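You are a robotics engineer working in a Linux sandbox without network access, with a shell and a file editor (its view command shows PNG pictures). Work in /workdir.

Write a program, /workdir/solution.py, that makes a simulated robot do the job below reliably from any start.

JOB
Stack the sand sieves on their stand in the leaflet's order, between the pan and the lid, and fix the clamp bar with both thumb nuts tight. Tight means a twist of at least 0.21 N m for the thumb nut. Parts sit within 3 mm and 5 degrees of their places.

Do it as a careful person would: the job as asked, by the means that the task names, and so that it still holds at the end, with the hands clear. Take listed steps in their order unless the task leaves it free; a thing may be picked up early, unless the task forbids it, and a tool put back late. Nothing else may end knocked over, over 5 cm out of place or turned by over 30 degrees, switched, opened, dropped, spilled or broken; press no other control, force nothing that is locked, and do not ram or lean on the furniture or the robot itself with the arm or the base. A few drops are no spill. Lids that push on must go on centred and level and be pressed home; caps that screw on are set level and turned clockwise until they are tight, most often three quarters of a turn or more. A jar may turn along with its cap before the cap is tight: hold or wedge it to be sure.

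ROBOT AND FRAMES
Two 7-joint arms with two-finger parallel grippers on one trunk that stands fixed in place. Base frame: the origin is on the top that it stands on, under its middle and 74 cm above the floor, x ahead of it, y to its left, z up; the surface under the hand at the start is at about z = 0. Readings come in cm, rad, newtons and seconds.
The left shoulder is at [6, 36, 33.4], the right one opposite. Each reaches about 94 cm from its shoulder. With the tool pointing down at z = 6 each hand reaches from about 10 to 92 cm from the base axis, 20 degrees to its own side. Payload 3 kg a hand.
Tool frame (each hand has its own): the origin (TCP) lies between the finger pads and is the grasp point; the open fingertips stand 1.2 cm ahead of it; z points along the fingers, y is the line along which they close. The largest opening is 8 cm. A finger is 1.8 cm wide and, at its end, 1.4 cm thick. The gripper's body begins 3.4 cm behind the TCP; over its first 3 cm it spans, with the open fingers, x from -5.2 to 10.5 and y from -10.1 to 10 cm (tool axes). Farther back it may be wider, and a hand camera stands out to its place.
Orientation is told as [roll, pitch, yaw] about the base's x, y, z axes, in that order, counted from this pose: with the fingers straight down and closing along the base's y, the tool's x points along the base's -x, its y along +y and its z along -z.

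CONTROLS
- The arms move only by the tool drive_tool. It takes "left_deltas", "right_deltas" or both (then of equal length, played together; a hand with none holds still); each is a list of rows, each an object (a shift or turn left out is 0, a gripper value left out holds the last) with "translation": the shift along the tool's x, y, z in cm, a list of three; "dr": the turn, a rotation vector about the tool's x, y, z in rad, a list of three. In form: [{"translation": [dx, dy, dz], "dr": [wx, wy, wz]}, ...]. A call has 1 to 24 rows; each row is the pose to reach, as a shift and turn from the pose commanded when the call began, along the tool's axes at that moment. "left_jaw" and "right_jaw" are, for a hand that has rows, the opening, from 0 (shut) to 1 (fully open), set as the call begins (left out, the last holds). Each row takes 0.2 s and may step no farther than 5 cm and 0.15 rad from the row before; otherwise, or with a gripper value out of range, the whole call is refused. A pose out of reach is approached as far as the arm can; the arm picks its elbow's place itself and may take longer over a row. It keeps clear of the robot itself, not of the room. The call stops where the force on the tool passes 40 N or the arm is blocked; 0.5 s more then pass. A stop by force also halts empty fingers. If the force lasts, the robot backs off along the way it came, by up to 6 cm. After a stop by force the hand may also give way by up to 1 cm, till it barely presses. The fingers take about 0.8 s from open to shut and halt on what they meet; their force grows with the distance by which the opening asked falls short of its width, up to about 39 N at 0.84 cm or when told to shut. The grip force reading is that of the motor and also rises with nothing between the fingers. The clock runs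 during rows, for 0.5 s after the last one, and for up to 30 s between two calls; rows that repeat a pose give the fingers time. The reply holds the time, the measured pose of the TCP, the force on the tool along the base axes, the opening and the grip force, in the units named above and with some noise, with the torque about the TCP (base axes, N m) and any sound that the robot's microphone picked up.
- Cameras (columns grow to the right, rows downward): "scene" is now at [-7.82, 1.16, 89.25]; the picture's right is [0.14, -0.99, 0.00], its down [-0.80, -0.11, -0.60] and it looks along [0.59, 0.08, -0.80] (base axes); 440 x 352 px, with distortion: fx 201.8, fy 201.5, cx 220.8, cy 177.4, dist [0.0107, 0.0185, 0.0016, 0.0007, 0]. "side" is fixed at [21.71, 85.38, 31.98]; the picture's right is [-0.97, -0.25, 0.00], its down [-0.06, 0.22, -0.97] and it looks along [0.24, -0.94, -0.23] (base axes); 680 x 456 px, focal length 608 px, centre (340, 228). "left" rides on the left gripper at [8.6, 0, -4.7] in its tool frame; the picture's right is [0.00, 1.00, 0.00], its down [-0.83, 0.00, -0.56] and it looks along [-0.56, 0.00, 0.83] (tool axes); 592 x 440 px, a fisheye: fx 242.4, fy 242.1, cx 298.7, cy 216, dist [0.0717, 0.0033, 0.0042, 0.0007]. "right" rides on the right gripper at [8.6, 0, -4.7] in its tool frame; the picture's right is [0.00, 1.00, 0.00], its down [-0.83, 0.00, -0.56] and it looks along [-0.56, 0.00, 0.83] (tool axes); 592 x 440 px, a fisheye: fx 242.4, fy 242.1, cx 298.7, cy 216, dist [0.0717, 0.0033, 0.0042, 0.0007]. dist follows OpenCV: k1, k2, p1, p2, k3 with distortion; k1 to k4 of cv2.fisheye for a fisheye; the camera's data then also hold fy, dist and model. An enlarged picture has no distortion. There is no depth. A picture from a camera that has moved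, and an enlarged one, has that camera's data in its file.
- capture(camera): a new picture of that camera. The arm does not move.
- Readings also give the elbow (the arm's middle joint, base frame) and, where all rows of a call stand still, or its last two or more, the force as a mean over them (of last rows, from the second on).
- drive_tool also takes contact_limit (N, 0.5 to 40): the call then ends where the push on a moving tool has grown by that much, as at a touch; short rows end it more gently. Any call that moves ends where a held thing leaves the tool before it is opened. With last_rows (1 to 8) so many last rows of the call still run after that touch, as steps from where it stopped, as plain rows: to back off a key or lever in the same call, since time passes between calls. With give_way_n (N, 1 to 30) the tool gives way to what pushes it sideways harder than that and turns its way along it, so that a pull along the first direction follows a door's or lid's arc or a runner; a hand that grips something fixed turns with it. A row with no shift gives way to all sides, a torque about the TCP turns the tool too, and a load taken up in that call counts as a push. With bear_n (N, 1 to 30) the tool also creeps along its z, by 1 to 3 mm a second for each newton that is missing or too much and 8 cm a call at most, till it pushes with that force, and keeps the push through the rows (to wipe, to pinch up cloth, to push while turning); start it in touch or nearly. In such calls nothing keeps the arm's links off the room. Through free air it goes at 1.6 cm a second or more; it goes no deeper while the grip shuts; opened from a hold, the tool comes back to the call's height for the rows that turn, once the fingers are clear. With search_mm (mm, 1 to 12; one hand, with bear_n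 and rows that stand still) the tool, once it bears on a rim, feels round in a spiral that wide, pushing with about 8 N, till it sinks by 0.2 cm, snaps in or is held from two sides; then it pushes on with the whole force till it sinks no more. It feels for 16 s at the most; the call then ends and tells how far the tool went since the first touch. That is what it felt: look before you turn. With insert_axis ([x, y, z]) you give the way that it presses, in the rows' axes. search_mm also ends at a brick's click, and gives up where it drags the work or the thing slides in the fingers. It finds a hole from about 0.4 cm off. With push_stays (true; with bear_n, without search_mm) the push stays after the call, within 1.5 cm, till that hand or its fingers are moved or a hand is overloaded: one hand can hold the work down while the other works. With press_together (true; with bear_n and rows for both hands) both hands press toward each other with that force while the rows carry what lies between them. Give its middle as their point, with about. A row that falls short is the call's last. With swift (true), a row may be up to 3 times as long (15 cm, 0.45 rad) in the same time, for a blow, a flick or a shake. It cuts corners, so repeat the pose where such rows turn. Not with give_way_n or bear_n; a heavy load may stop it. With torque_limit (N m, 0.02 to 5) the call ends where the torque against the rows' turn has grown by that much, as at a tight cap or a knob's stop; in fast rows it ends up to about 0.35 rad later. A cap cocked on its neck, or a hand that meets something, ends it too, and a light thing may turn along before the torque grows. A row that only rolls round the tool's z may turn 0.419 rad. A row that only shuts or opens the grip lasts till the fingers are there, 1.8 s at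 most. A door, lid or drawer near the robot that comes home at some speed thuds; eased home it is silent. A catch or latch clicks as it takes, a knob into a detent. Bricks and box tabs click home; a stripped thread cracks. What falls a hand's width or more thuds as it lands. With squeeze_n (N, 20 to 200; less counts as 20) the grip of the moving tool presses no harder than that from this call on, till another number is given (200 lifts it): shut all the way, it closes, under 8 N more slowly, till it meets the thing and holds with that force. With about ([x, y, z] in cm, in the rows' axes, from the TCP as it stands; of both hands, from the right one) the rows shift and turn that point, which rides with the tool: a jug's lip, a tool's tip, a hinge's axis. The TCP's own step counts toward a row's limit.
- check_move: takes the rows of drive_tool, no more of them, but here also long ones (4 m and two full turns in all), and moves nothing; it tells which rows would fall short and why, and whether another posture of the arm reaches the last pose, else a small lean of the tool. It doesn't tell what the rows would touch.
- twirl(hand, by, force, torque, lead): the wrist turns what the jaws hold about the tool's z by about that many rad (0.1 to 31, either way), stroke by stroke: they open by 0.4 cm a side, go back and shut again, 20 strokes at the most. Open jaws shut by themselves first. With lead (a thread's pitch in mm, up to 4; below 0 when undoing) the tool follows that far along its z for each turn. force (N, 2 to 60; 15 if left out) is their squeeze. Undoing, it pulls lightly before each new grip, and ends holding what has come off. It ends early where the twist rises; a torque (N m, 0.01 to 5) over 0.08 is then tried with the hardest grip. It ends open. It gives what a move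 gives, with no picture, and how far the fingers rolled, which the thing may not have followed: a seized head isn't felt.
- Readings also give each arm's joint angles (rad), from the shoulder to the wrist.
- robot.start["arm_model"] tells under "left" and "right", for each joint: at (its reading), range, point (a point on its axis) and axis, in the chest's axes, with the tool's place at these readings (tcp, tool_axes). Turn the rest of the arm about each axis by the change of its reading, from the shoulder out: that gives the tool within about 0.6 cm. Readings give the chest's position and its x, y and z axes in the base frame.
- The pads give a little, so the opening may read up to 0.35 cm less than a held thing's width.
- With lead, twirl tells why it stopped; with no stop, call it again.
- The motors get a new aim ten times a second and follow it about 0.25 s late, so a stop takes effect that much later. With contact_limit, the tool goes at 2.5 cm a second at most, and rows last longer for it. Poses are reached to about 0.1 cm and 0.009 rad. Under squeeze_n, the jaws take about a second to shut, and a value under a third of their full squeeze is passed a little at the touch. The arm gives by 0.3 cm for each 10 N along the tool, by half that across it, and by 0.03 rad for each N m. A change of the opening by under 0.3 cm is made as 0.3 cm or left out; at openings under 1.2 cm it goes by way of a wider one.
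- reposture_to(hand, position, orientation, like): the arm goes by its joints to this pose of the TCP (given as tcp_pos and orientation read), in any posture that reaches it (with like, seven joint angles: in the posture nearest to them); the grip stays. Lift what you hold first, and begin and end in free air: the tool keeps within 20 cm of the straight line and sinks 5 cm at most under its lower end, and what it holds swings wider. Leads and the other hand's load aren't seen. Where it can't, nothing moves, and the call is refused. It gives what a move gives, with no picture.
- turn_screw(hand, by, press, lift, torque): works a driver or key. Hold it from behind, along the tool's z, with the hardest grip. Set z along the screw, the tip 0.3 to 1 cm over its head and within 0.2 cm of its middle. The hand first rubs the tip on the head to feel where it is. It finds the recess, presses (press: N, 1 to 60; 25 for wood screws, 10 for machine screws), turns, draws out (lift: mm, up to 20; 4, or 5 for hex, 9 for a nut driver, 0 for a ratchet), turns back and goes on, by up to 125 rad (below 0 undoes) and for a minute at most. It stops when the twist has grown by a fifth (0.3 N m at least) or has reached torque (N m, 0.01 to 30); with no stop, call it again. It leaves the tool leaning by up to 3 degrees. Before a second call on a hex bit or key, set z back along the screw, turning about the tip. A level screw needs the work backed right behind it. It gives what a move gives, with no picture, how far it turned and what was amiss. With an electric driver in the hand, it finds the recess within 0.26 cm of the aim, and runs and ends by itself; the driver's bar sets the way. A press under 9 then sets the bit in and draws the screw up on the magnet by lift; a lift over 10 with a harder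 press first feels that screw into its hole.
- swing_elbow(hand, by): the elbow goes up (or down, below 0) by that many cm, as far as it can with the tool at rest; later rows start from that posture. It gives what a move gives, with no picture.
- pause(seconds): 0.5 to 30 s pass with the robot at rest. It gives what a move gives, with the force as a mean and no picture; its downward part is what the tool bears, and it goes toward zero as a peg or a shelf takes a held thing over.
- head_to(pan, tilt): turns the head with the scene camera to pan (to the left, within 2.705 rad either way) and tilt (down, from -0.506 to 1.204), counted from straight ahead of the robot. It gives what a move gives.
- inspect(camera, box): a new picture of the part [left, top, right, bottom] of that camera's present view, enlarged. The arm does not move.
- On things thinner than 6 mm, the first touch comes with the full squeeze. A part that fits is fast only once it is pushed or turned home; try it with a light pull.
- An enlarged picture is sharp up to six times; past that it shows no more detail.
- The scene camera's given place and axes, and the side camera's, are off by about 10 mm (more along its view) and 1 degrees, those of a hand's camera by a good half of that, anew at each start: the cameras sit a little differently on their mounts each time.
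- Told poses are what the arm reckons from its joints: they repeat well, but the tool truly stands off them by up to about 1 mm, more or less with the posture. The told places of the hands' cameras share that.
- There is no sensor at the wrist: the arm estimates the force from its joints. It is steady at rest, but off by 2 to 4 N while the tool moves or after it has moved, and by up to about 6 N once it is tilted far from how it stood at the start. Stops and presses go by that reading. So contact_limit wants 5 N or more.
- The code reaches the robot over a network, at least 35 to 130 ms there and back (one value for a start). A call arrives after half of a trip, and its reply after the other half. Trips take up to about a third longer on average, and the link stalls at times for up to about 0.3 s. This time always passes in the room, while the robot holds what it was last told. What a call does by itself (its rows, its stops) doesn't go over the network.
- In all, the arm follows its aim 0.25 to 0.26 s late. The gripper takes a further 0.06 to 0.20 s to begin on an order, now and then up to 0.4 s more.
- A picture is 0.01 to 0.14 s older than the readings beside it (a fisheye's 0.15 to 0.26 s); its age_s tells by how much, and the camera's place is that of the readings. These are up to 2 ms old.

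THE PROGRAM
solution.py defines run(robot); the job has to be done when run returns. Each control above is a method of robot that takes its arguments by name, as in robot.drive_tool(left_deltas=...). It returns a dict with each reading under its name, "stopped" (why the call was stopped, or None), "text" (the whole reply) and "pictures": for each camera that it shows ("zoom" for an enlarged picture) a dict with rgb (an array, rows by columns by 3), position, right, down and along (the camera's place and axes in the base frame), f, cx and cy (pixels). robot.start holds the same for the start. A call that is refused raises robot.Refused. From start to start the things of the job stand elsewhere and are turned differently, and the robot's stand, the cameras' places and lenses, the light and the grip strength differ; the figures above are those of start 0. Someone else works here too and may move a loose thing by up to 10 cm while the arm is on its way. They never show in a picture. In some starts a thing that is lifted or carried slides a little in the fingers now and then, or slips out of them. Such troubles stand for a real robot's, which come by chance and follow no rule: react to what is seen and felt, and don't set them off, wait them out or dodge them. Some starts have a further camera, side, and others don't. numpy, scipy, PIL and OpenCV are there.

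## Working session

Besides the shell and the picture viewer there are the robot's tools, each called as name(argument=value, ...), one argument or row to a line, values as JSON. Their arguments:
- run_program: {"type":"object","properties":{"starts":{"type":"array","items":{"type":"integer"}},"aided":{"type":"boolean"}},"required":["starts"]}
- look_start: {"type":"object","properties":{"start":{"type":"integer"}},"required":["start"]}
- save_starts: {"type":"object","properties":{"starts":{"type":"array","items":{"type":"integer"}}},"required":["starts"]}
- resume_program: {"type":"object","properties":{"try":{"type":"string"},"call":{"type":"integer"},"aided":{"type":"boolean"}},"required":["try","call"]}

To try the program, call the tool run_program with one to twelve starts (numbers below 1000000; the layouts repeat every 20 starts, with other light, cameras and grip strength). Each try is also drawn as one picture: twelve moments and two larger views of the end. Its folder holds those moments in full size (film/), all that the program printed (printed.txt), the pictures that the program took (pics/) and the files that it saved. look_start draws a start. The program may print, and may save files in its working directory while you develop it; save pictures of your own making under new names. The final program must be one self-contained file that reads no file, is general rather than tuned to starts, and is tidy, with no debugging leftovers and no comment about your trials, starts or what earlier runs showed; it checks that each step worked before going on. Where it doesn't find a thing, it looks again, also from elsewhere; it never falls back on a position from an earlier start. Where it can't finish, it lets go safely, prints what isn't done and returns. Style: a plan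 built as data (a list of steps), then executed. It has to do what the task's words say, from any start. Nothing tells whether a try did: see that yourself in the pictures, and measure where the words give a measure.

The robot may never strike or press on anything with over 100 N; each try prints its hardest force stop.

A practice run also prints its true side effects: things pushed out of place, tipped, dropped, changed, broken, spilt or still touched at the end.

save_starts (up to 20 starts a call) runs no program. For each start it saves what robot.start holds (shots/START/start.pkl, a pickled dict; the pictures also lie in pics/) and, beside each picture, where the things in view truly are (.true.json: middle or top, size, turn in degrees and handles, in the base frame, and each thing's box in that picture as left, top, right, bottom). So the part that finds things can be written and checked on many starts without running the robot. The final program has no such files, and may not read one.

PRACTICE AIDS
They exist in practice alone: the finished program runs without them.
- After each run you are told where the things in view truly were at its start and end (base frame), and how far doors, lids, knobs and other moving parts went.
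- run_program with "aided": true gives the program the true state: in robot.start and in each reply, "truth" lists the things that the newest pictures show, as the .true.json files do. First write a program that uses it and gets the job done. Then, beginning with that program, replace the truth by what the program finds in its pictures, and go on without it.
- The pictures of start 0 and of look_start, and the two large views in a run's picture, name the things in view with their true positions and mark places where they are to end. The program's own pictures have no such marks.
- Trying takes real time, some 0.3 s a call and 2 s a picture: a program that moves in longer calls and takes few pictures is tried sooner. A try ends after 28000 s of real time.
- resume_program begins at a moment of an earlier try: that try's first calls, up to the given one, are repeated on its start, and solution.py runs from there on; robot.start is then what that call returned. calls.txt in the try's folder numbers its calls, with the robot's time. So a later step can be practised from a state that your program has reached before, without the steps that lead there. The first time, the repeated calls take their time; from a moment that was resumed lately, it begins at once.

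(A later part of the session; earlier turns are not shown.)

```bash
cd /workdir; ls; ls dev; ls runs | tail -30; wc -l src/*.py dev/final_v2.py
```

```text
__pycache__
dev
pics
runs
shots
solution.py
src
start0
view
all.pkl
all_res.pkl
ba0.py
ba1.py
base.py
body.pkl
body2.pkl
build.sh
e1.py
ed.py
fails.py
final_v1.py
final_v2.py
geo1.py
kin.py
lab2.pkl
logger.py
m.png
mkall.py
mkset.py
mont.py
mount_0L.npy
mount_0R.npy
mount_17L.npy
mount_17R.npy
mount_9L.npy
mount_9R.npy
p1.txt
p2.txt
pick.py
pick2.py
res.pkl
set.pkl
src_b4
src_b5
src_b6
src_b7
src_b8
src_old
t_all.py
t_all_show.py
t_bar.py
t_body.py
t_body2.py
t_body3.py
t_body4.py
t_body5.py
t_body6.py
t_c1.py
t_c2.py
t_c3.py
t_cal.py
t_cal2.py
t_cal3.py
t_cal4.py
t_case.py
t_cover.py
t_det.py
t_drop0.py
t_drop1.py
t_drop2.py
t_drop3.py
t_drop4.py
t_geo.py
t_held.py
t_held2.py
t_hue.py
t_ik.py
t_lab.py
t_lab2.py
t_leaf.py
t_lid.py
t_miss.py
t_miss2.py
t_miss3.py
t_nut.py
t_pan.py
t_pan2.py
t_pan3.py
t_pan4.py
t_plan.py
t_plan2.py
t_prof.py
t_prof2.py
t_prof3.py
t_reach.py
t_refit.py
t_refit2.py
t_refit3.py
t_res.py
t_set.py
t_show.py
t_stud.py
t_sv.py
t_under.py
t_wall.py
t_wall2.py
t_wall3.py
t_wall4.py
t_x.py
tab.py
tidy1.py
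tidy2.py
tidy3.py
tidy4.py
tidy5.py
trueposes.pkl
tumb.py
util.py
vis0.py
walls.png
walls2.png
walls3.png
x1.py
x2.py
x2s.py
x3.py
x4.py
x5.py
x6.py
x7.py
x8.py
039_start20
039_start24
039_start26
039_start28
039_start32
039_start34
039_start35
039_start36
039_start37
039_start38
039_start39
039_start41
040_start42
040_start43
040_start44
040_start45
040_start46
040_start47
040_start48
040_start49
040_start50
040_start51
040_start52
040_start53
041_start22
041_start23
041_start25
041_start27
041_start29
041_start31
    98 src/a_base.py
   132 src/b_kit.py
   479 src/c_vision.py
   204 src/d_motion.py
   168 src/e_arm.py
   790 src/f_job.py
    51 src/g_plan.py
  1866 dev/final_v2.py
  3788 total
```

```bash
cd /workdir; cat src/a_base.py src/b_kit.py
```

```text
"""Stacks the sand sieves in the leaflet's order and clamps them with the bar and both thumb nuts.

Lengths are in cm, angles in rad and forces in N. Poses are 4 x 4 matrices in the base frame.
A part's own frame has its origin in the middle of its top, with z up.
"""
from contextlib import suppress
from dataclasses import dataclass, replace
from itertools import product

import cv2
import numpy as np
from scipy.spatial.transform import Rotation

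# ---------------------------------------------------------------- poses

UP = np.array([0.0, 0.0, 1.0])
FINGERS_DOWN = np.diag([-1.0, 1.0, -1.0])


class Trouble(Exception):
    """A step did not work out; the text tells what was seen or felt."""


class NoRoute(Trouble):
    """An arm can't get to where it is wanted."""


def unit(vector):
    return np.asarray(vector, float) / np.linalg.norm(vector)


def wrap(angle, period=2 * np.pi):
    return (angle + period / 2) % period - period / 2


def turn(rotation_vector):
    return cv2.Rodrigues(np.asarray(rotation_vector, float))[0]


def turn_between(first, second):
    """The rotation vector from one pose to another, in the first one's axes."""
    return Rotation.from_matrix(first[:3, :3].T @ second[:3, :3]).as_rotvec()


def pose(position=(0, 0, 0), axes=np.eye(3)):
    matrix = np.eye(4)
    matrix[:3, :3], matrix[:3, 3] = axes, position
    return matrix


def level(position, yaw=0.0):
    return pose(position, turn(UP * yaw))


def downward(position, heading, lean=0.0):
    """The tool pointing down, with its camera standing out towards the heading; a lean raises the camera."""
    return pose(position, turn(UP * (heading + np.pi)) @ FINGERS_DOWN @ turn([0, lean, 0]))


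def swivel_of(in_hand):
    """The lean of the tool at which a part between its pads is upright."""
    return np.arctan2(in_hand[0, 2], -in_hand[2, 2])


def shifted(matrix, shift):
    return pose(matrix[:3, 3] + shift, matrix[:3, :3])


def at_height(matrix, z):
    return shifted(matrix, UP * (z - matrix[2, 3]))


def overturned(matrix, thickness):
    """The pose of a thing turned upside down in the same place."""
    return matrix @ pose(-UP * thickness, FINGERS_DOWN)


def carry(matrix, points):
    return np.asarray(points, float) @ matrix[:3, :3].T + matrix[:3, 3]


def yaw_of(matrix):
    return np.arctan2(matrix[1, 0], matrix[0, 0])


def tilt_of(matrix):
    return np.arccos(np.clip(matrix[2, 2], -1, 1))


def apart(first, second):
    """The horizontal distance between two poses."""
    return np.linalg.norm(first[:2, 3] - second[:2, 3])


def bearing(angle):
    return np.array([np.cos(angle), np.sin(angle), 0.0])


# ---------------------------------------------------------------- the kit

ROD_OFFSET, ROD_RADIUS, STUD_TOP = 6.0, 0.7, 19.2
STAND_TOP = 2.0
STAND_BORDER = [(x, y, 0) for x in np.linspace(-6.5, 6.5, 6) for y in (-3.2, 3.2)]     # 2 cm within its foot's edge
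BAR_THICKNESS, BAR_END_GRIP = 1.0, 4.8
THREAD_PITCH = 0.125
LEAFLET_HALF, LEAFLET_TOP, LEAFLET_LEAN = 21.0, 26.5, np.radians(30)
LEAFLET_SIEVE_CELLS = [(5, 23.0), (15, 23.0), (-15, 14.2), (-5, 14.2), (5, 14.2)]
LABEL_HALF_ANGLE = 0.47
HUES = {"red": 0, "yellow": 48, "green": 138, "blue": 224, "purple": 274}
GREY = (0.33, 0.34, 0.33)
ON_FACE, ROUND_WALL, UP_WALL = range(3)     # how an edge runs; one round a wall shows from outside only


def circle(radius, z=0.0, x=0.0, count=48, bright=1, course=ON_FACE):
    """Edge points as rows of place, outward normal, contrast and course.

    The contrast is 1 where it is brighter within and -1 where it is darker; it lies between where that varies.
    """
    outward = np.array([bearing(a) for a in np.arange(count) * 2 * np.pi / count])
    return np.c_[outward * radius + [x, 0, z], outward, np.tile([bright, course], (count, 1))]


def tangents(edges):
    return np.where(edges[:, [7]] == UP_WALL, UP, np.cross(UP, edges[:, 3:6]))


def oblong(half_x, y_low, y_high, z=0.0, bright=1):
    long_sides = [[x, y, z, 0, side, 0, bright, ON_FACE] for x in np.linspace(-half_x, half_x, 26)[1:-1]
                  for y, side in ((y_low, -1), (y_high, 1))]
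    ends = [[side * half_x, y, z, side, 0, 0, bright, ON_FACE] for y in np.linspace(y_low, y_high, 8)[1:-1]
            for side in (-1, 1)]
    return np.array(long_sides + ends, float)


def drum(radius, top, bottom, bevel=0.06):
    """The outer edges of a bevelled cylinder, as they show from close by."""
    return np.vstack([circle(radius - bevel, top, bright=0)]
                     + [circle(radius, z, bright=0, course=ROUND_WALL) for z in (top - bevel, bottom + bevel)])


def rim(outer, inner, z=0.0):
    return np.vstack([circle(outer, z), circle(inner, z, bright=-1)])


RING = rim(3.2, 2.8, 2.68)
STAND_EDGES = np.vstack([RING, oblong(4.5, -4.6, -3.4, STAND_TOP)]
                        + [circle(0.9, 2.4, side * ROD_OFFSET, 24) for side in (-1, 1)])
STUD_EDGES = circle(0.3, count=32, bright=0)


@dataclass(eq=False)
class Kind:
    name: str
    edges: np.ndarray           # by which it is found
    fine_edges: np.ndarray      # by which it is measured
    tint: tuple                 # weights of red, green and blue under which the edges stand out
    lying_top: float            # the height of its top as it lies on a board
    rise: float                 # what it adds to the stack's height
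    radius: float
    grip_width: float
    grip_depth: float           # of the TCP under the part's top
    profile: list               # the corners of its section, as radius and height, from the top down
    colour: str = None
    half_length: float = 0.0    # of the middle line of a long part

    def height(self):
        return -min(z for _, z in self.profile)

    def spheres(self):
        return [(x, 0, 0.3, max(self.radius, 1.5)) for x in {-self.half_length, 0, self.half_length}]


def cup(name, tint, lying_top, wall, rise, grip_depth, foot=(), colour=None):
    fine_edges = np.vstack([drum(2.75, 0, -wall), circle(2.42, bright=-1)])
    profile = [(0, 0.25 - wall), (2.44, 0.25 - wall), (2.44, 0), (2.74, -0.04), (2.75, 0.02 - wall), *foot, (0, -wall)]
    return Kind(name, rim(2.72, 2.42), fine_edges, tint, lying_top, rise, 2.75, 5.5, grip_depth, profile, colour)


SIEVE_TINTS = {"blue": (-0.45, -0.05, 0.9), "green": (-0.5, 0.9, -0.1), "yellow": (0.5, 0.55, -0.75),
               "purple": (0.3, -0.65, 0.75), "red": (0.95, -0.35, -0.3)}
SPIGOT = [(2.55, -2.06), (2.41, -2.08), (2.28, -2.65), (2.13, -2.65), (2.12, -2.06)]
SIEVES = {colour: cup(f"{colour} sieve", tint, 3.5, 2.0, 2.0, 0.45, SPIGOT, colour)
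          for colour, tint in SIEVE_TINTS.items()}
PAN = cup("pan", GREY, 3.3, 2.4, 2.45, 0.2)
LID = Kind("lid", np.vstack([circle(2.72, -1.88, count=72, bright=0.7), circle(0.985, -0.22, count=24, bright=-1)]),
           np.vstack([drum(2.75, -1.8, -2.2), circle(0.9, -0.03, bright=-1)]), GREY, 3.7, 2.2, 2.75, 2.0, 0.2,
           [(0, 0), (0.99, -0.18), (0.99, -1.8), (2.74, -1.9), (2.75, -2.16), (2.4, -2.17), (2.27, -2.8), (0, -2.8)])
BAR_EDGES = np.vstack([oblong(7.58, -1.18, 1.18, bright=0)]
                      + [circle(0.48, 0, side * ROD_OFFSET, 28, -1) for side in (-1, 1)])
BAR = Kind("clamp bar", BAR_EDGES, BAR_EDGES, GREY, 2.9, 1.3, 1.2, 2.4, -0.1, [(1.2, 0), (1.2, -1.3)], half_length=6.6)
NUT = Kind("thumb nut", np.vstack([circle(1.44, count=40), circle(0.43, count=20, bright=-1)]),
           np.vstack([drum(1.44, 0, -1.03, 0.05), circle(0.43, bright=-1)]),
           (0.7, 0.3, -0.7), 2.5, 1.6, 1.45, 2.85, 0.0,
           [(0.43, 0), (1.43, 0), (1.43, -1), (0.82, -1.03), (0.82, -1.6), (0.43, -1.6)], "yellow")


@dataclass(eq=False)
class Part:
    kind: Kind
    pose: np.ndarray
    label_seen: bool = False    # then the pose's y axis passes through a sieve's labels
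    tumbled: bool = False       # it does not lie upright, and is taken by its waist
    in_hand: np.ndarray = None  # its pose in the tool's frame while it is held
    views: tuple = ()           # in which it was found tumbled

    def width(self):
        return 2 * self.kind.radius if self.tumbled else self.kind.grip_width

    def waist(self):
        """The middle of its widest wall."""
        return carry(self.pose, UP * np.mean([z for r, z in self.kind.profile if r > self.kind.radius - 0.05]))

    def heights(self):
        """Those of its lowest and its highest point."""
        corners = [z * self.pose[2, 2] + side * radius * np.sin(tilt_of(self.pose))
                   for (radius, z), side in product(self.kind.profile, (-1, 1))]
        return self.pose[2, 3] + min(corners), self.pose[2, 3] + max(corners)

    def lowest(self):
        return self.heights()[0]

    def outline(self):
        """Points along its middle line; the part lies within its radius of them."""
        return carry(self.pose, [[x, 0, 0] for x in np.linspace(-1, 1, 9) * self.kind.half_length])

    def distance_to(self, point):
        """The horizontal distance from its middle line to a point."""
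        return np.linalg.norm((self.outline() - point)[:, :2], axis=1).min()
```

```bash
cd /workdir; cat src/d_motion.py src/e_arm.py
```

```text
# ---------------------------------------------------------------- planning the arms' moves

HAND_SPHERES = np.array([(0, y, -6.5, 3.0) for y in (-7.2, -3.6, 0, 3.6, 7.2)]
                        + [(8.6, 0, -5.4, 2.2), (5.5, 0, -6.0, 2.2), (-3.2, 0, -7.0, 2.0), (0, 0, -12.5, 4.8),
                           (0, -4.2, -0.3, 1.5), (0, 4.2, -0.3, 1.5)])
COLUMN_RADIUS, COLUMN_TOP, MAST_RADIUS = 10.0, 30.0, 8.0
HOUSING = 7.5                   # how far a motor's housing stands out sideways from its joint


def turns(axis, angles):
    """The rotation matrices about one axis by an array of angles."""
    skew, angles = np.cross(np.eye(3), axis), np.asarray(angles)[..., None, None]
    return np.eye(3) + np.sin(angles) * skew + (1 - np.cos(angles)) * (skew @ skew)


def angle_about(axis, start, end):
    along = (start @ axis) * (end @ axis)
    return np.arctan2(np.cross(start, end) @ axis, np.sum(start * end, -1) - along)


def two_turns(outer, inner, start, end):
    """The two pairs of angles about crossing axes that take start to end; NaN where there are none."""
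    cosine, normal = outer @ inner, np.cross(outer, inner)
    u = (end @ outer - cosine * (start @ inner)) / (1 - cosine ** 2)
    v = (start @ inner - cosine * (end @ outer)) / (1 - cosine ** 2)
    rest = (np.sum(start * start, -1) - u * u - v * v - 2 * u * v * cosine) / (normal @ normal)
    rest = np.sqrt(np.where(rest >= 0, rest, np.nan))
    halfway = [u[:, None] * outer + v[:, None] * inner + side * rest[:, None] * normal for side in (1, -1)]
    return [(angle_about(outer, middle, end), angle_about(inner, start, middle)) for middle in halfway]


class Chain:
    """The joints of an arm. Its methods take arrays of postures, seven angles each."""

    def __init__(self, model, chest):
        self.rest = np.array(model["at"])
        self.low, self.high = np.array(model["range"]).T
        self.points = carry(chest, model["point"])
        self.axes = np.array([unit(chest[:3, :3] @ axis) for axis in model["axis"]])
        self.rest_tool = chest @ pose(model["tcp"], np.array(model["tool_axes"]).T)
        self.shoulder, self.elbow, self.wrist = self.points[[0, 3, 4]]
        self.shunned = []           # postures in which something has gone wrong
        forearm = self.axes[4] * (self.axes[4] @ (self.elbow - self.wrist))
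        motor = -HOUSING * self.axes[5] * np.sign(self.shoulder[1])     # the arms mirror each other
        self.arm_spheres = [(2, (self.shoulder + self.points[2]) / 2, 7.5), (2, self.points[2], 7.0),
                            *[(2, self.elbow + side * 5.5 * self.axes[3], 6.0) for side in (-1, 1)],
                            *[(3, self.wrist + share * forearm, 7.0) for share in (1, 0.66, 0.33, 0)],
                            (4, self.wrist + motor, 5.0), (4, self.wrist - motor, 5.0),
                            (6, carry(self.rest_tool, [0, 0, -21]), 5.5)]

    def links(self, joints):
        """How each link has moved from where it was at rest."""
        moved = [np.eye(4)]
        for k in range(7):
            step = np.zeros((*np.shape(joints)[:-1], 4, 4))
            step[..., :3, :3], step[..., 3, 3] = turns(self.axes[k], joints[..., k] - self.rest[k]), 1
            step[..., :3, 3] = self.points[k] - step[..., :3, :3] @ self.points[k]
            moved.append(moved[-1] @ step)
        return moved[1:]

    def tool(self, joints):
        return self.links(joints)[6] @ self.rest_tool

    def spheres(self, joints, load=()):
        """Centres and radii of spheres that fill the arm, the hand and its load."""
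        links = self.links(joints)
        spheres = self.arm_spheres + [(6, carry(self.rest_tool, s[:3]), s[3]) for s in [*HAND_SPHERES, *load]]
        centres = [links[k][..., :3, :3] @ centre + links[k][..., :3, 3] for k, centre, _ in spheres]
        return np.stack(centres, -2), np.array([radius for _, _, radius in spheres])

    def own_gaps(self, joints, centres):
        """From the spheres' centres to the arm's column; for the wrist's motor, to the shoulder's housings."""
        gaps = gap_to_post(centres, self.shoulder, COLUMN_RADIUS, COLUMN_TOP) + 1
        housing = HOUSING * turns(self.axes[0], joints[..., 0] - self.rest[0]) @ self.axes[1]
        housings = self.shoulder + np.stack([-housing, housing], -2)
        gaps[..., :6] = gaps[..., 9] = np.inf
        gaps[..., 8] = np.linalg.norm(centres[..., [8], :] - housings, axis=-1).min(-1) - 9.5
        return gaps

    def postures(self, target):
        """Postures that put the tool at the target, over the whole range of the last joint."""
        axes, last = self.axes, np.arange(self.low[6], self.high[6], 0.02)
        moved = target @ np.linalg.inv(self.rest_tool)
        hand = moved[:3, :3] @ turns(axes[6], self.rest[6] - last)
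        inward = self.shoulder - carry(moved, self.points[6]) - hand @ (self.wrist - self.points[6])
        lower, upper = self.wrist - self.elbow, self.shoulder - self.elbow
        squares = lower @ lower, upper @ upper
        cosine = (sum(squares) - np.sum(inward ** 2, 1)) / np.sqrt(4 * np.prod(squares))
        bend = angle_about(axes[3], lower, upper)
        fourth = bend - np.sign(bend) * np.arccos(np.where(np.abs(cosine) <= 1, cosine, np.nan))
        found = []
        for fifth, sixth in two_turns(axes[4], axes[5], np.einsum("nji,nj->ni", hand, inward),
                                      turns(axes[3], -fourth) @ upper - lower):
            upper_arm = hand @ turns(axes[5], -sixth) @ turns(axes[4], -fifth) @ turns(axes[3], -fourth)
            for first, second in two_turns(axes[0], axes[1], np.tile(axes[2], (len(last), 1)), upper_arm @ axes[2]):
                third = angle_about(axes[2], axes[1],
                                    turns(axes[1], -second) @ turns(axes[0], -first) @ upper_arm @ axes[1])
                found.append(self.rest + np.c_[first, second, third, fourth, fifth, sixth, last - self.rest[6]])
        middle = (self.low + self.high) / 2
        found = middle + wrap(np.vstack(found) - middle)
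        return found[self.margin(found) > 0]

    def margin(self, joints):
        return np.minimum(joints - self.low, self.high - joints).min(-1)

    def roll_room(self, joints):
        """How far the last joint can roll the tool clockwise."""
        return self.high[6] - joints[6] if self.axes[6] @ self.rest_tool[:3, 2] > 0 else joints[6] - self.low[6]


def gap_to_post(centres, middle, radius, top):
    aside, above = np.linalg.norm(centres[..., :2] - middle[:2], axis=-1) - radius, centres[..., 2] - top
    return np.where((aside > 0) & (above > 0), np.hypot(aside, above), np.maximum(aside, above))


@dataclass
class Room:
    """What an arm has to keep clear of. The floor stays high until the things on the table are known."""
    right: float
    left: float
    front: float
    floor: float = LEAFLET_TOP + 1
    stand: np.ndarray = None
    leaflet: np.ndarray = None
    other_arm: tuple = None

    def on_stand(self, place):
        return self.stand is not None and apart(place, self.stand) < (ROD_OFFSET + 1 if place[2, 3] > 15 else 2.5)

    def clearance(self, chain, joints, load=()):
        centres, radii = chain.spheres(joints, load)
        gaps = [centres[..., 2] - self.floor, chain.own_gaps(joints, centres),
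                gap_to_post(centres, np.zeros(2), MAST_RADIUS, 100),
                gap_to_post(centres, chain.shoulder * [1, -1, 1], COLUMN_RADIUS + 5, COLUMN_TOP + 12),
                centres[..., 1] - self.right, self.left - centres[..., 1], self.front - centres[..., 0]]
        if self.stand is not None:
            gaps += [gap_to_post(centres, carry(self.stand, [x, 0, 0]), radius, STUD_TOP)
                     for x, radius in ((-ROD_OFFSET, 1.7), (0, PAN.radius), (ROD_OFFSET, 1.7))]
        if self.leaflet is not None:
            behind, aside, up = np.moveaxis(carry(np.linalg.inv(self.leaflet), centres), -1, 0)
            front = up * np.sin(LEAFLET_LEAN) - behind * np.cos(LEAFLET_LEAN)
            faces = np.maximum(front, up - LEAFLET_TOP), np.abs(aside) - LEAFLET_HALF
            gaps.append(np.hypot(*np.maximum(faces, 0)) + np.minimum(np.maximum(*faces), 0))
        if self.other_arm is not None:
            gaps += [np.linalg.norm(centres - centre, axis=-1) - radius - 1 for centre, radius in zip(*self.other_arm)]
        return (np.min(gaps, 0) - radii).min(-1)


def plan_posture(chain, room, start, way, load=()):
    """The best posture at the first pose of a way along which the tool is then driven, and its cost.

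    Only the first pose has to keep above the floor; a way that ends on the stand may enter it.
    """
    first = joints = chain.postures(way[0])
    if not len(first):
        return None, np.inf
    ease = np.minimum((chain.margin(first) - 0.05) / 0.2, (room.clearance(chain, first, load) - 0.5) / 3)
    close = replace(room, floor=-10, stand=None if room.on_stand(way[-1]) else room.stand)
    for target in way[1:]:
        following = chain.postures(target)
        if not len(following):
            return None, np.inf
        change = np.abs(joints[:, None] - following).max(2)
        joints = following[change.argmin(1)]
        ease = np.min([ease, (chain.margin(joints) - 0.05) / 0.2, (close.clearance(chain, joints) - 0.5) / 3,
                       np.where(change.min(1) < 0.9, 1, -1)], 0)
    awkward = first[:, :5] ** 2 @ [0.05, 0.15, 0.05, 0, 0.05]
    awkward += sum(0.7 * np.exp(-np.sum((posture - shunned) ** 2, 1))
                   for shunned in chain.shunned for posture in (first, joints))
    costs = np.where(ease > 0, 1 - np.sqrt(np.clip(ease, 0, 1)) + awkward + 0.03 * np.abs(first - start).sum(1), np.inf)
    return first[costs.argmin()], costs.min()


def plan_route(chain, room, start, goal, load, random):
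    """Postures to pass through on a clear way from start to goal, or None."""
    ends = room.clearance(chain, np.array([start, goal]), load)
    shares = np.linspace(0, 1, 12)[:, None]
    wanted = np.interp(np.arange(36), [0, 6, 29, 35], [min(ends[0], 3), 3, 3, min(ends[1], 3)])

    def judge(vias):
        stops = np.concatenate([np.broadcast_to(start, vias[:, :1].shape), vias,
                                np.broadcast_to(goal, vias[:, :1].shape)], 1)
        path = np.concatenate([stops[:, [k]] * (1 - shares) + stops[:, [k + 1]] * shares for k in range(3)], 1)
        gaps, tool = room.clearance(chain, path, load), chain.tool(path)
        sunk = tool[:, [0, -1], 2, 3].min(1, keepdims=True) - tool[..., 2, 3]
        travel = np.linalg.norm(np.diff(tool[..., :3, 3], axis=1), axis=2).sum(1)
        costs = (np.sum(np.maximum(wanted - gaps, 0) ** 2 + np.maximum(sunk - 1, 0) ** 2, 1) + 0.03 * travel
                 + 0.3 * np.sum(np.diff(stops, axis=1) ** 2, (1, 2)) + 2 * (1 + tool[..., 2, 2]).mean(1))
        return costs, (gaps - wanted).min(1), gaps.min(1)

    straight = np.linspace(start, goal, 4)[1:-1]
    if judge(straight[None])[1][0] > -0.7:
        return [goal]
    for first_spread in (0.3, 0.5, 0.8):
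        middle, spread = straight, first_spread
        for _ in range(14):
            tries = np.clip(middle + spread * random.normal(size=(120, 2, 7)), chain.low + 0.07, chain.high - 0.07)
            best = tries[np.argsort(judge(tries)[0])[:16]]
            middle, spread = best.mean(0), 0.4 * spread + 0.7 * best.std(0)
        if judge(best[:1])[2][0] > min(ends.min() - 0.3, 1.5):
            return [*best[0], goal]
    return None


# ---------------------------------------------------------------- the arms


class Arm:
    """An arm with its hand camera. aim is the pose last commanded, tool the one last read."""

    def __init__(self, robot, side):
        start = robot.start
        self.robot, self.side, self.sign = robot, side, 1 if side == "left" else -1
        self.chain = Chain(start["arm_model"][side], pose(start["chest position"], np.array(start["chest axes"]).T))
        self.read(start)
        self.aim, self.first_tool, self.lens = self.tool, self.tool, View(start["pictures"][side])
        self.mount = np.zeros(6)
        self.held = None
        self.way_out = []
        self.parked = self.at_rest = False

    def read(self, reply):
        def reading(name):
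            return np.array(reply[f"{self.side}_{name}"])

        axes = Rotation.from_euler("xyz", reading("orientation")).as_matrix() @ FINGERS_DOWN
        self.tool, self.joints = pose(reading("tcp_pos"), axes), reading("joint angles")
        self.opening = float(reading("opening"))
        return reply

    def rows_to(self, target, step=3.0):
        shift, twist = carry(np.linalg.inv(self.aim), target[:3, 3]), turn_between(self.aim, target)
        count = int(np.clip(np.ceil(max(np.linalg.norm(shift) / step, np.linalg.norm(twist) / 0.12)), 1, 24))
        rows = [{"translation": (shift * k / count).tolist(), "dr": (twist * k / count).tolist()}
                for k in range(1, count + 1)]
        return {f"{self.side}_deltas": rows}

    def can_drive(self, target):
        return "fall short" not in self.robot.check_move(**self.rows_to(target))["text"]

    def drive(self, target, step=3.0, **options):
        """Moves the tool straight to the target. Tells why it stopped early, if it did."""
        reply = self.read(self.robot.drive_tool(**self.rows_to(target, step), **options))
        self.parked = self.at_rest = False
        if "out of reach" in reply["text"] and np.linalg.norm((self.tool - target)[:3, 3]) > 0.3:
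            self.aim = self.tool
            raise Trouble(f"the {self.side} arm fell short of {target[:3, 3].round(1)}")
        self.aim = self.tool if reply["stopped"] else target
        return reply["stopped"]

    def glide(self, target, limit=10):
        """Moves the tool straight to the target, where nothing should be in the way."""
        stopped = self.drive(target, **({"contact_limit": limit} if limit else {}))
        if stopped:
            raise Trouble(f"the {self.side} hand stopped at {self.tool[:3, 3].round(1)}: {stopped}")

    def wait(self, seconds=0.5):
        self.read(self.robot.pause(seconds=seconds))
        self.at_rest = True

    def set_jaws(self, width, rows=4):
        still = [{"translation": [0, 0, 0]}] * rows
        self.read(self.robot.drive_tool(**{f"{self.side}_deltas": still, f"{self.side}_jaw": min(width / 8, 1.0)}))

    def grips(self, part):
        return abs(self.opening - part.width() + 0.1) < 0.45

    def holds_squarely(self):
        """Whether the held part is upright and gripped in its middle, as for setting it on the stand."""
        part = self.held
        return not part.tumbled and abs(swivel_of(part.in_hand)) < 0.2 and abs(part.in_hand[0, 3]) < BAR_END_GRIP / 2

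    def press(self, force, roll=0.0, **options):
        """Bears down with that force, and rolls the tool clockwise as far as asked or as the wrist allows."""
        roll = min(roll, max(0.0, self.chain.roll_room(self.joints) - 0.15))
        rows = [{"dr": [0, 0, angle]} for angle in np.linspace(0, roll, 4 + int(roll / 0.3))[1:]]
        self.read(self.robot.drive_tool(**{f"{self.side}_deltas": rows}, bear_n=force, **options))
        self.aim, self.at_rest = self.tool, False

    def twirl(self, angle, torque):
        """Screws what is between the jaws; tells whether the twist rose to that torque."""
        reply = self.read(self.robot.twirl(hand=self.side, by=float(np.clip(angle, -30, 30)), torque=torque,
                                           lead=float(np.copysign(10 * THREAD_PITCH, angle))))
        self.aim, self.at_rest = self.tool, False
        return "rose to the torque" in (reply["stopped"] or "")

    def swing(self, joints, target=None, halvings=3):
        """Goes by the joints to a posture, in halves where the tool's path bows or the whole move is refused."""
        path = self.chain.tool(np.linspace(self.joints, joints, 9))[:, :3, 3]
        bow = np.linalg.norm(path - np.linspace(path[0], path[-1], 9), axis=1).max()
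        target = self.chain.tool(joints) if target is None else target
        orientation = Rotation.from_matrix(target[:3, :3] @ FINGERS_DOWN).as_euler("xyz")
        reply = None
        if bow < 12 and path[:, 2].min() > path[[0, -1], 2].min() - 3:
            with suppress(self.robot.Refused):
                reply = self.read(self.robot.reposture_to(hand=self.side, position=target[:3, 3].tolist(),
                                                          orientation=orientation.tolist(), like=joints.tolist()))
        if reply is None and not halvings:
            raise NoRoute(f"the {self.side} arm can't go by its joints to {target[:3, 3].round(1)}")
        if reply is None:
            self.swing((self.joints + joints) / 2, None, halvings - 1)
            return self.swing(joints, target, halvings - 1)
        self.parked = self.at_rest = False
        self.aim = self.tool if reply["stopped"] else target
        if reply["stopped"]:
            raise Trouble(f"the {self.side} arm stopped at {self.tool[:3, 3].round(1)}: {reply['stopped']}")

    def load(self):
        """Spheres in the tool's frame that fill the part that is held."""
        return np.add(self.held.kind.spheres(), [self.held.in_hand[0, 3], 0, 0, 0]) if self.held else ()

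    def posts(self):
        """The fingers, as upright cylinders that hide what is behind them."""
        tips = carry(self.tool, [[0, side * (self.opening / 2 + 0.9), 1.2] for side in (-1, 1)])
        return [(x, y, 1.2, z, z + 5) for x, y, z in tips]

    def look(self, middle=None, radius=None):
        """The camera's whole view, or an enlarged one of level circles round one or more points."""
        if not self.at_rest:
            self.wait()
        if middle is None:
            return View(self.robot.capture(camera=self.side)["pictures"][self.side], self.mount)
        outline = np.vstack([circle(radius, z, count=16)[:, :3] + point
                             for z in (-0.5, 0.5) for point in np.atleast_2d(middle)])
        pixels = self.lens.remount(self.mount).project(carry(self.first_tool @ np.linalg.inv(self.tool), outline))
        corner = np.clip(pixels.min(0), 0, self.lens.size - 40)
        box = [*corner, *np.clip(pixels.max(0), corner + 40, self.lens.size)]
        reply = self.robot.inspect(camera=self.side, box=[int(value) for value in box])
        return View(reply["pictures"]["zoom"], self.mount)


def calibrate(sightings):
    """The camera's mount that makes views of the stand agree, the stand's pose and the share of edges that match.

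    For each pose of the hand, sightings holds a list of (view, edges, the stand's pose as that view alone shows it).
    """
    def like(group):
        return [other for other in sightings if abs(wrap(yaw_of(other[0][2]) - yaw_of(group[0][2]))) < 0.1]

    sightings = max(map(like, sightings), key=len, default=[])
    if len(sightings) < 4:
        return None, None, 0
    first = at_height(sightings[0][0][2], 0)
    numbers, views, models, alone = zip(*[(number, *seen) for number, group in enumerate(sightings) for seen in group])

    def stand_at(values):
        return nudged(first, [*values[6:9], 0, 0, values[9]])

    def places(values):
        """The stand as each view should show it, given that the hand stands a little off its told poses."""
        for view in views:
            view.remount(values[:6])
        return [shifted(stand_at(values), values[10:].reshape(-1, 3)[number]) for number in numbers]

    def traces_at(poses):
        return [EdgeTrace(view, edges, place, GREY, 0.08, hiding(rod_posts(place)) if edges is STAND_EDGES else None)
                for view, edges, place in zip(views, models, poses)]

    def misses(values):
        return np.concatenate([trace.misses(place) / trace.scale for trace, place in zip(traces, places(values))])

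    spread = np.array([0.8] * 3 + [0.02] * 3 + [3, 3, 0.03, 0.1] + [0.03] * 3 * len(sightings))
    values, traces = np.zeros(len(spread)), traces_at(alone)
    for tolerance in (0.6, 0.1, 0.03):
        values = settle(misses, values, spread, tolerance)
    traces = traces_at(places(values))
    values = settle(misses, values, spread, 0.03)
    shares = [trace.agreement(place) for trace, place, edges in zip(traces, places(values), models)
              if edges is STAND_EDGES]
    return values[:6], stand_at(values), min(shares)
```

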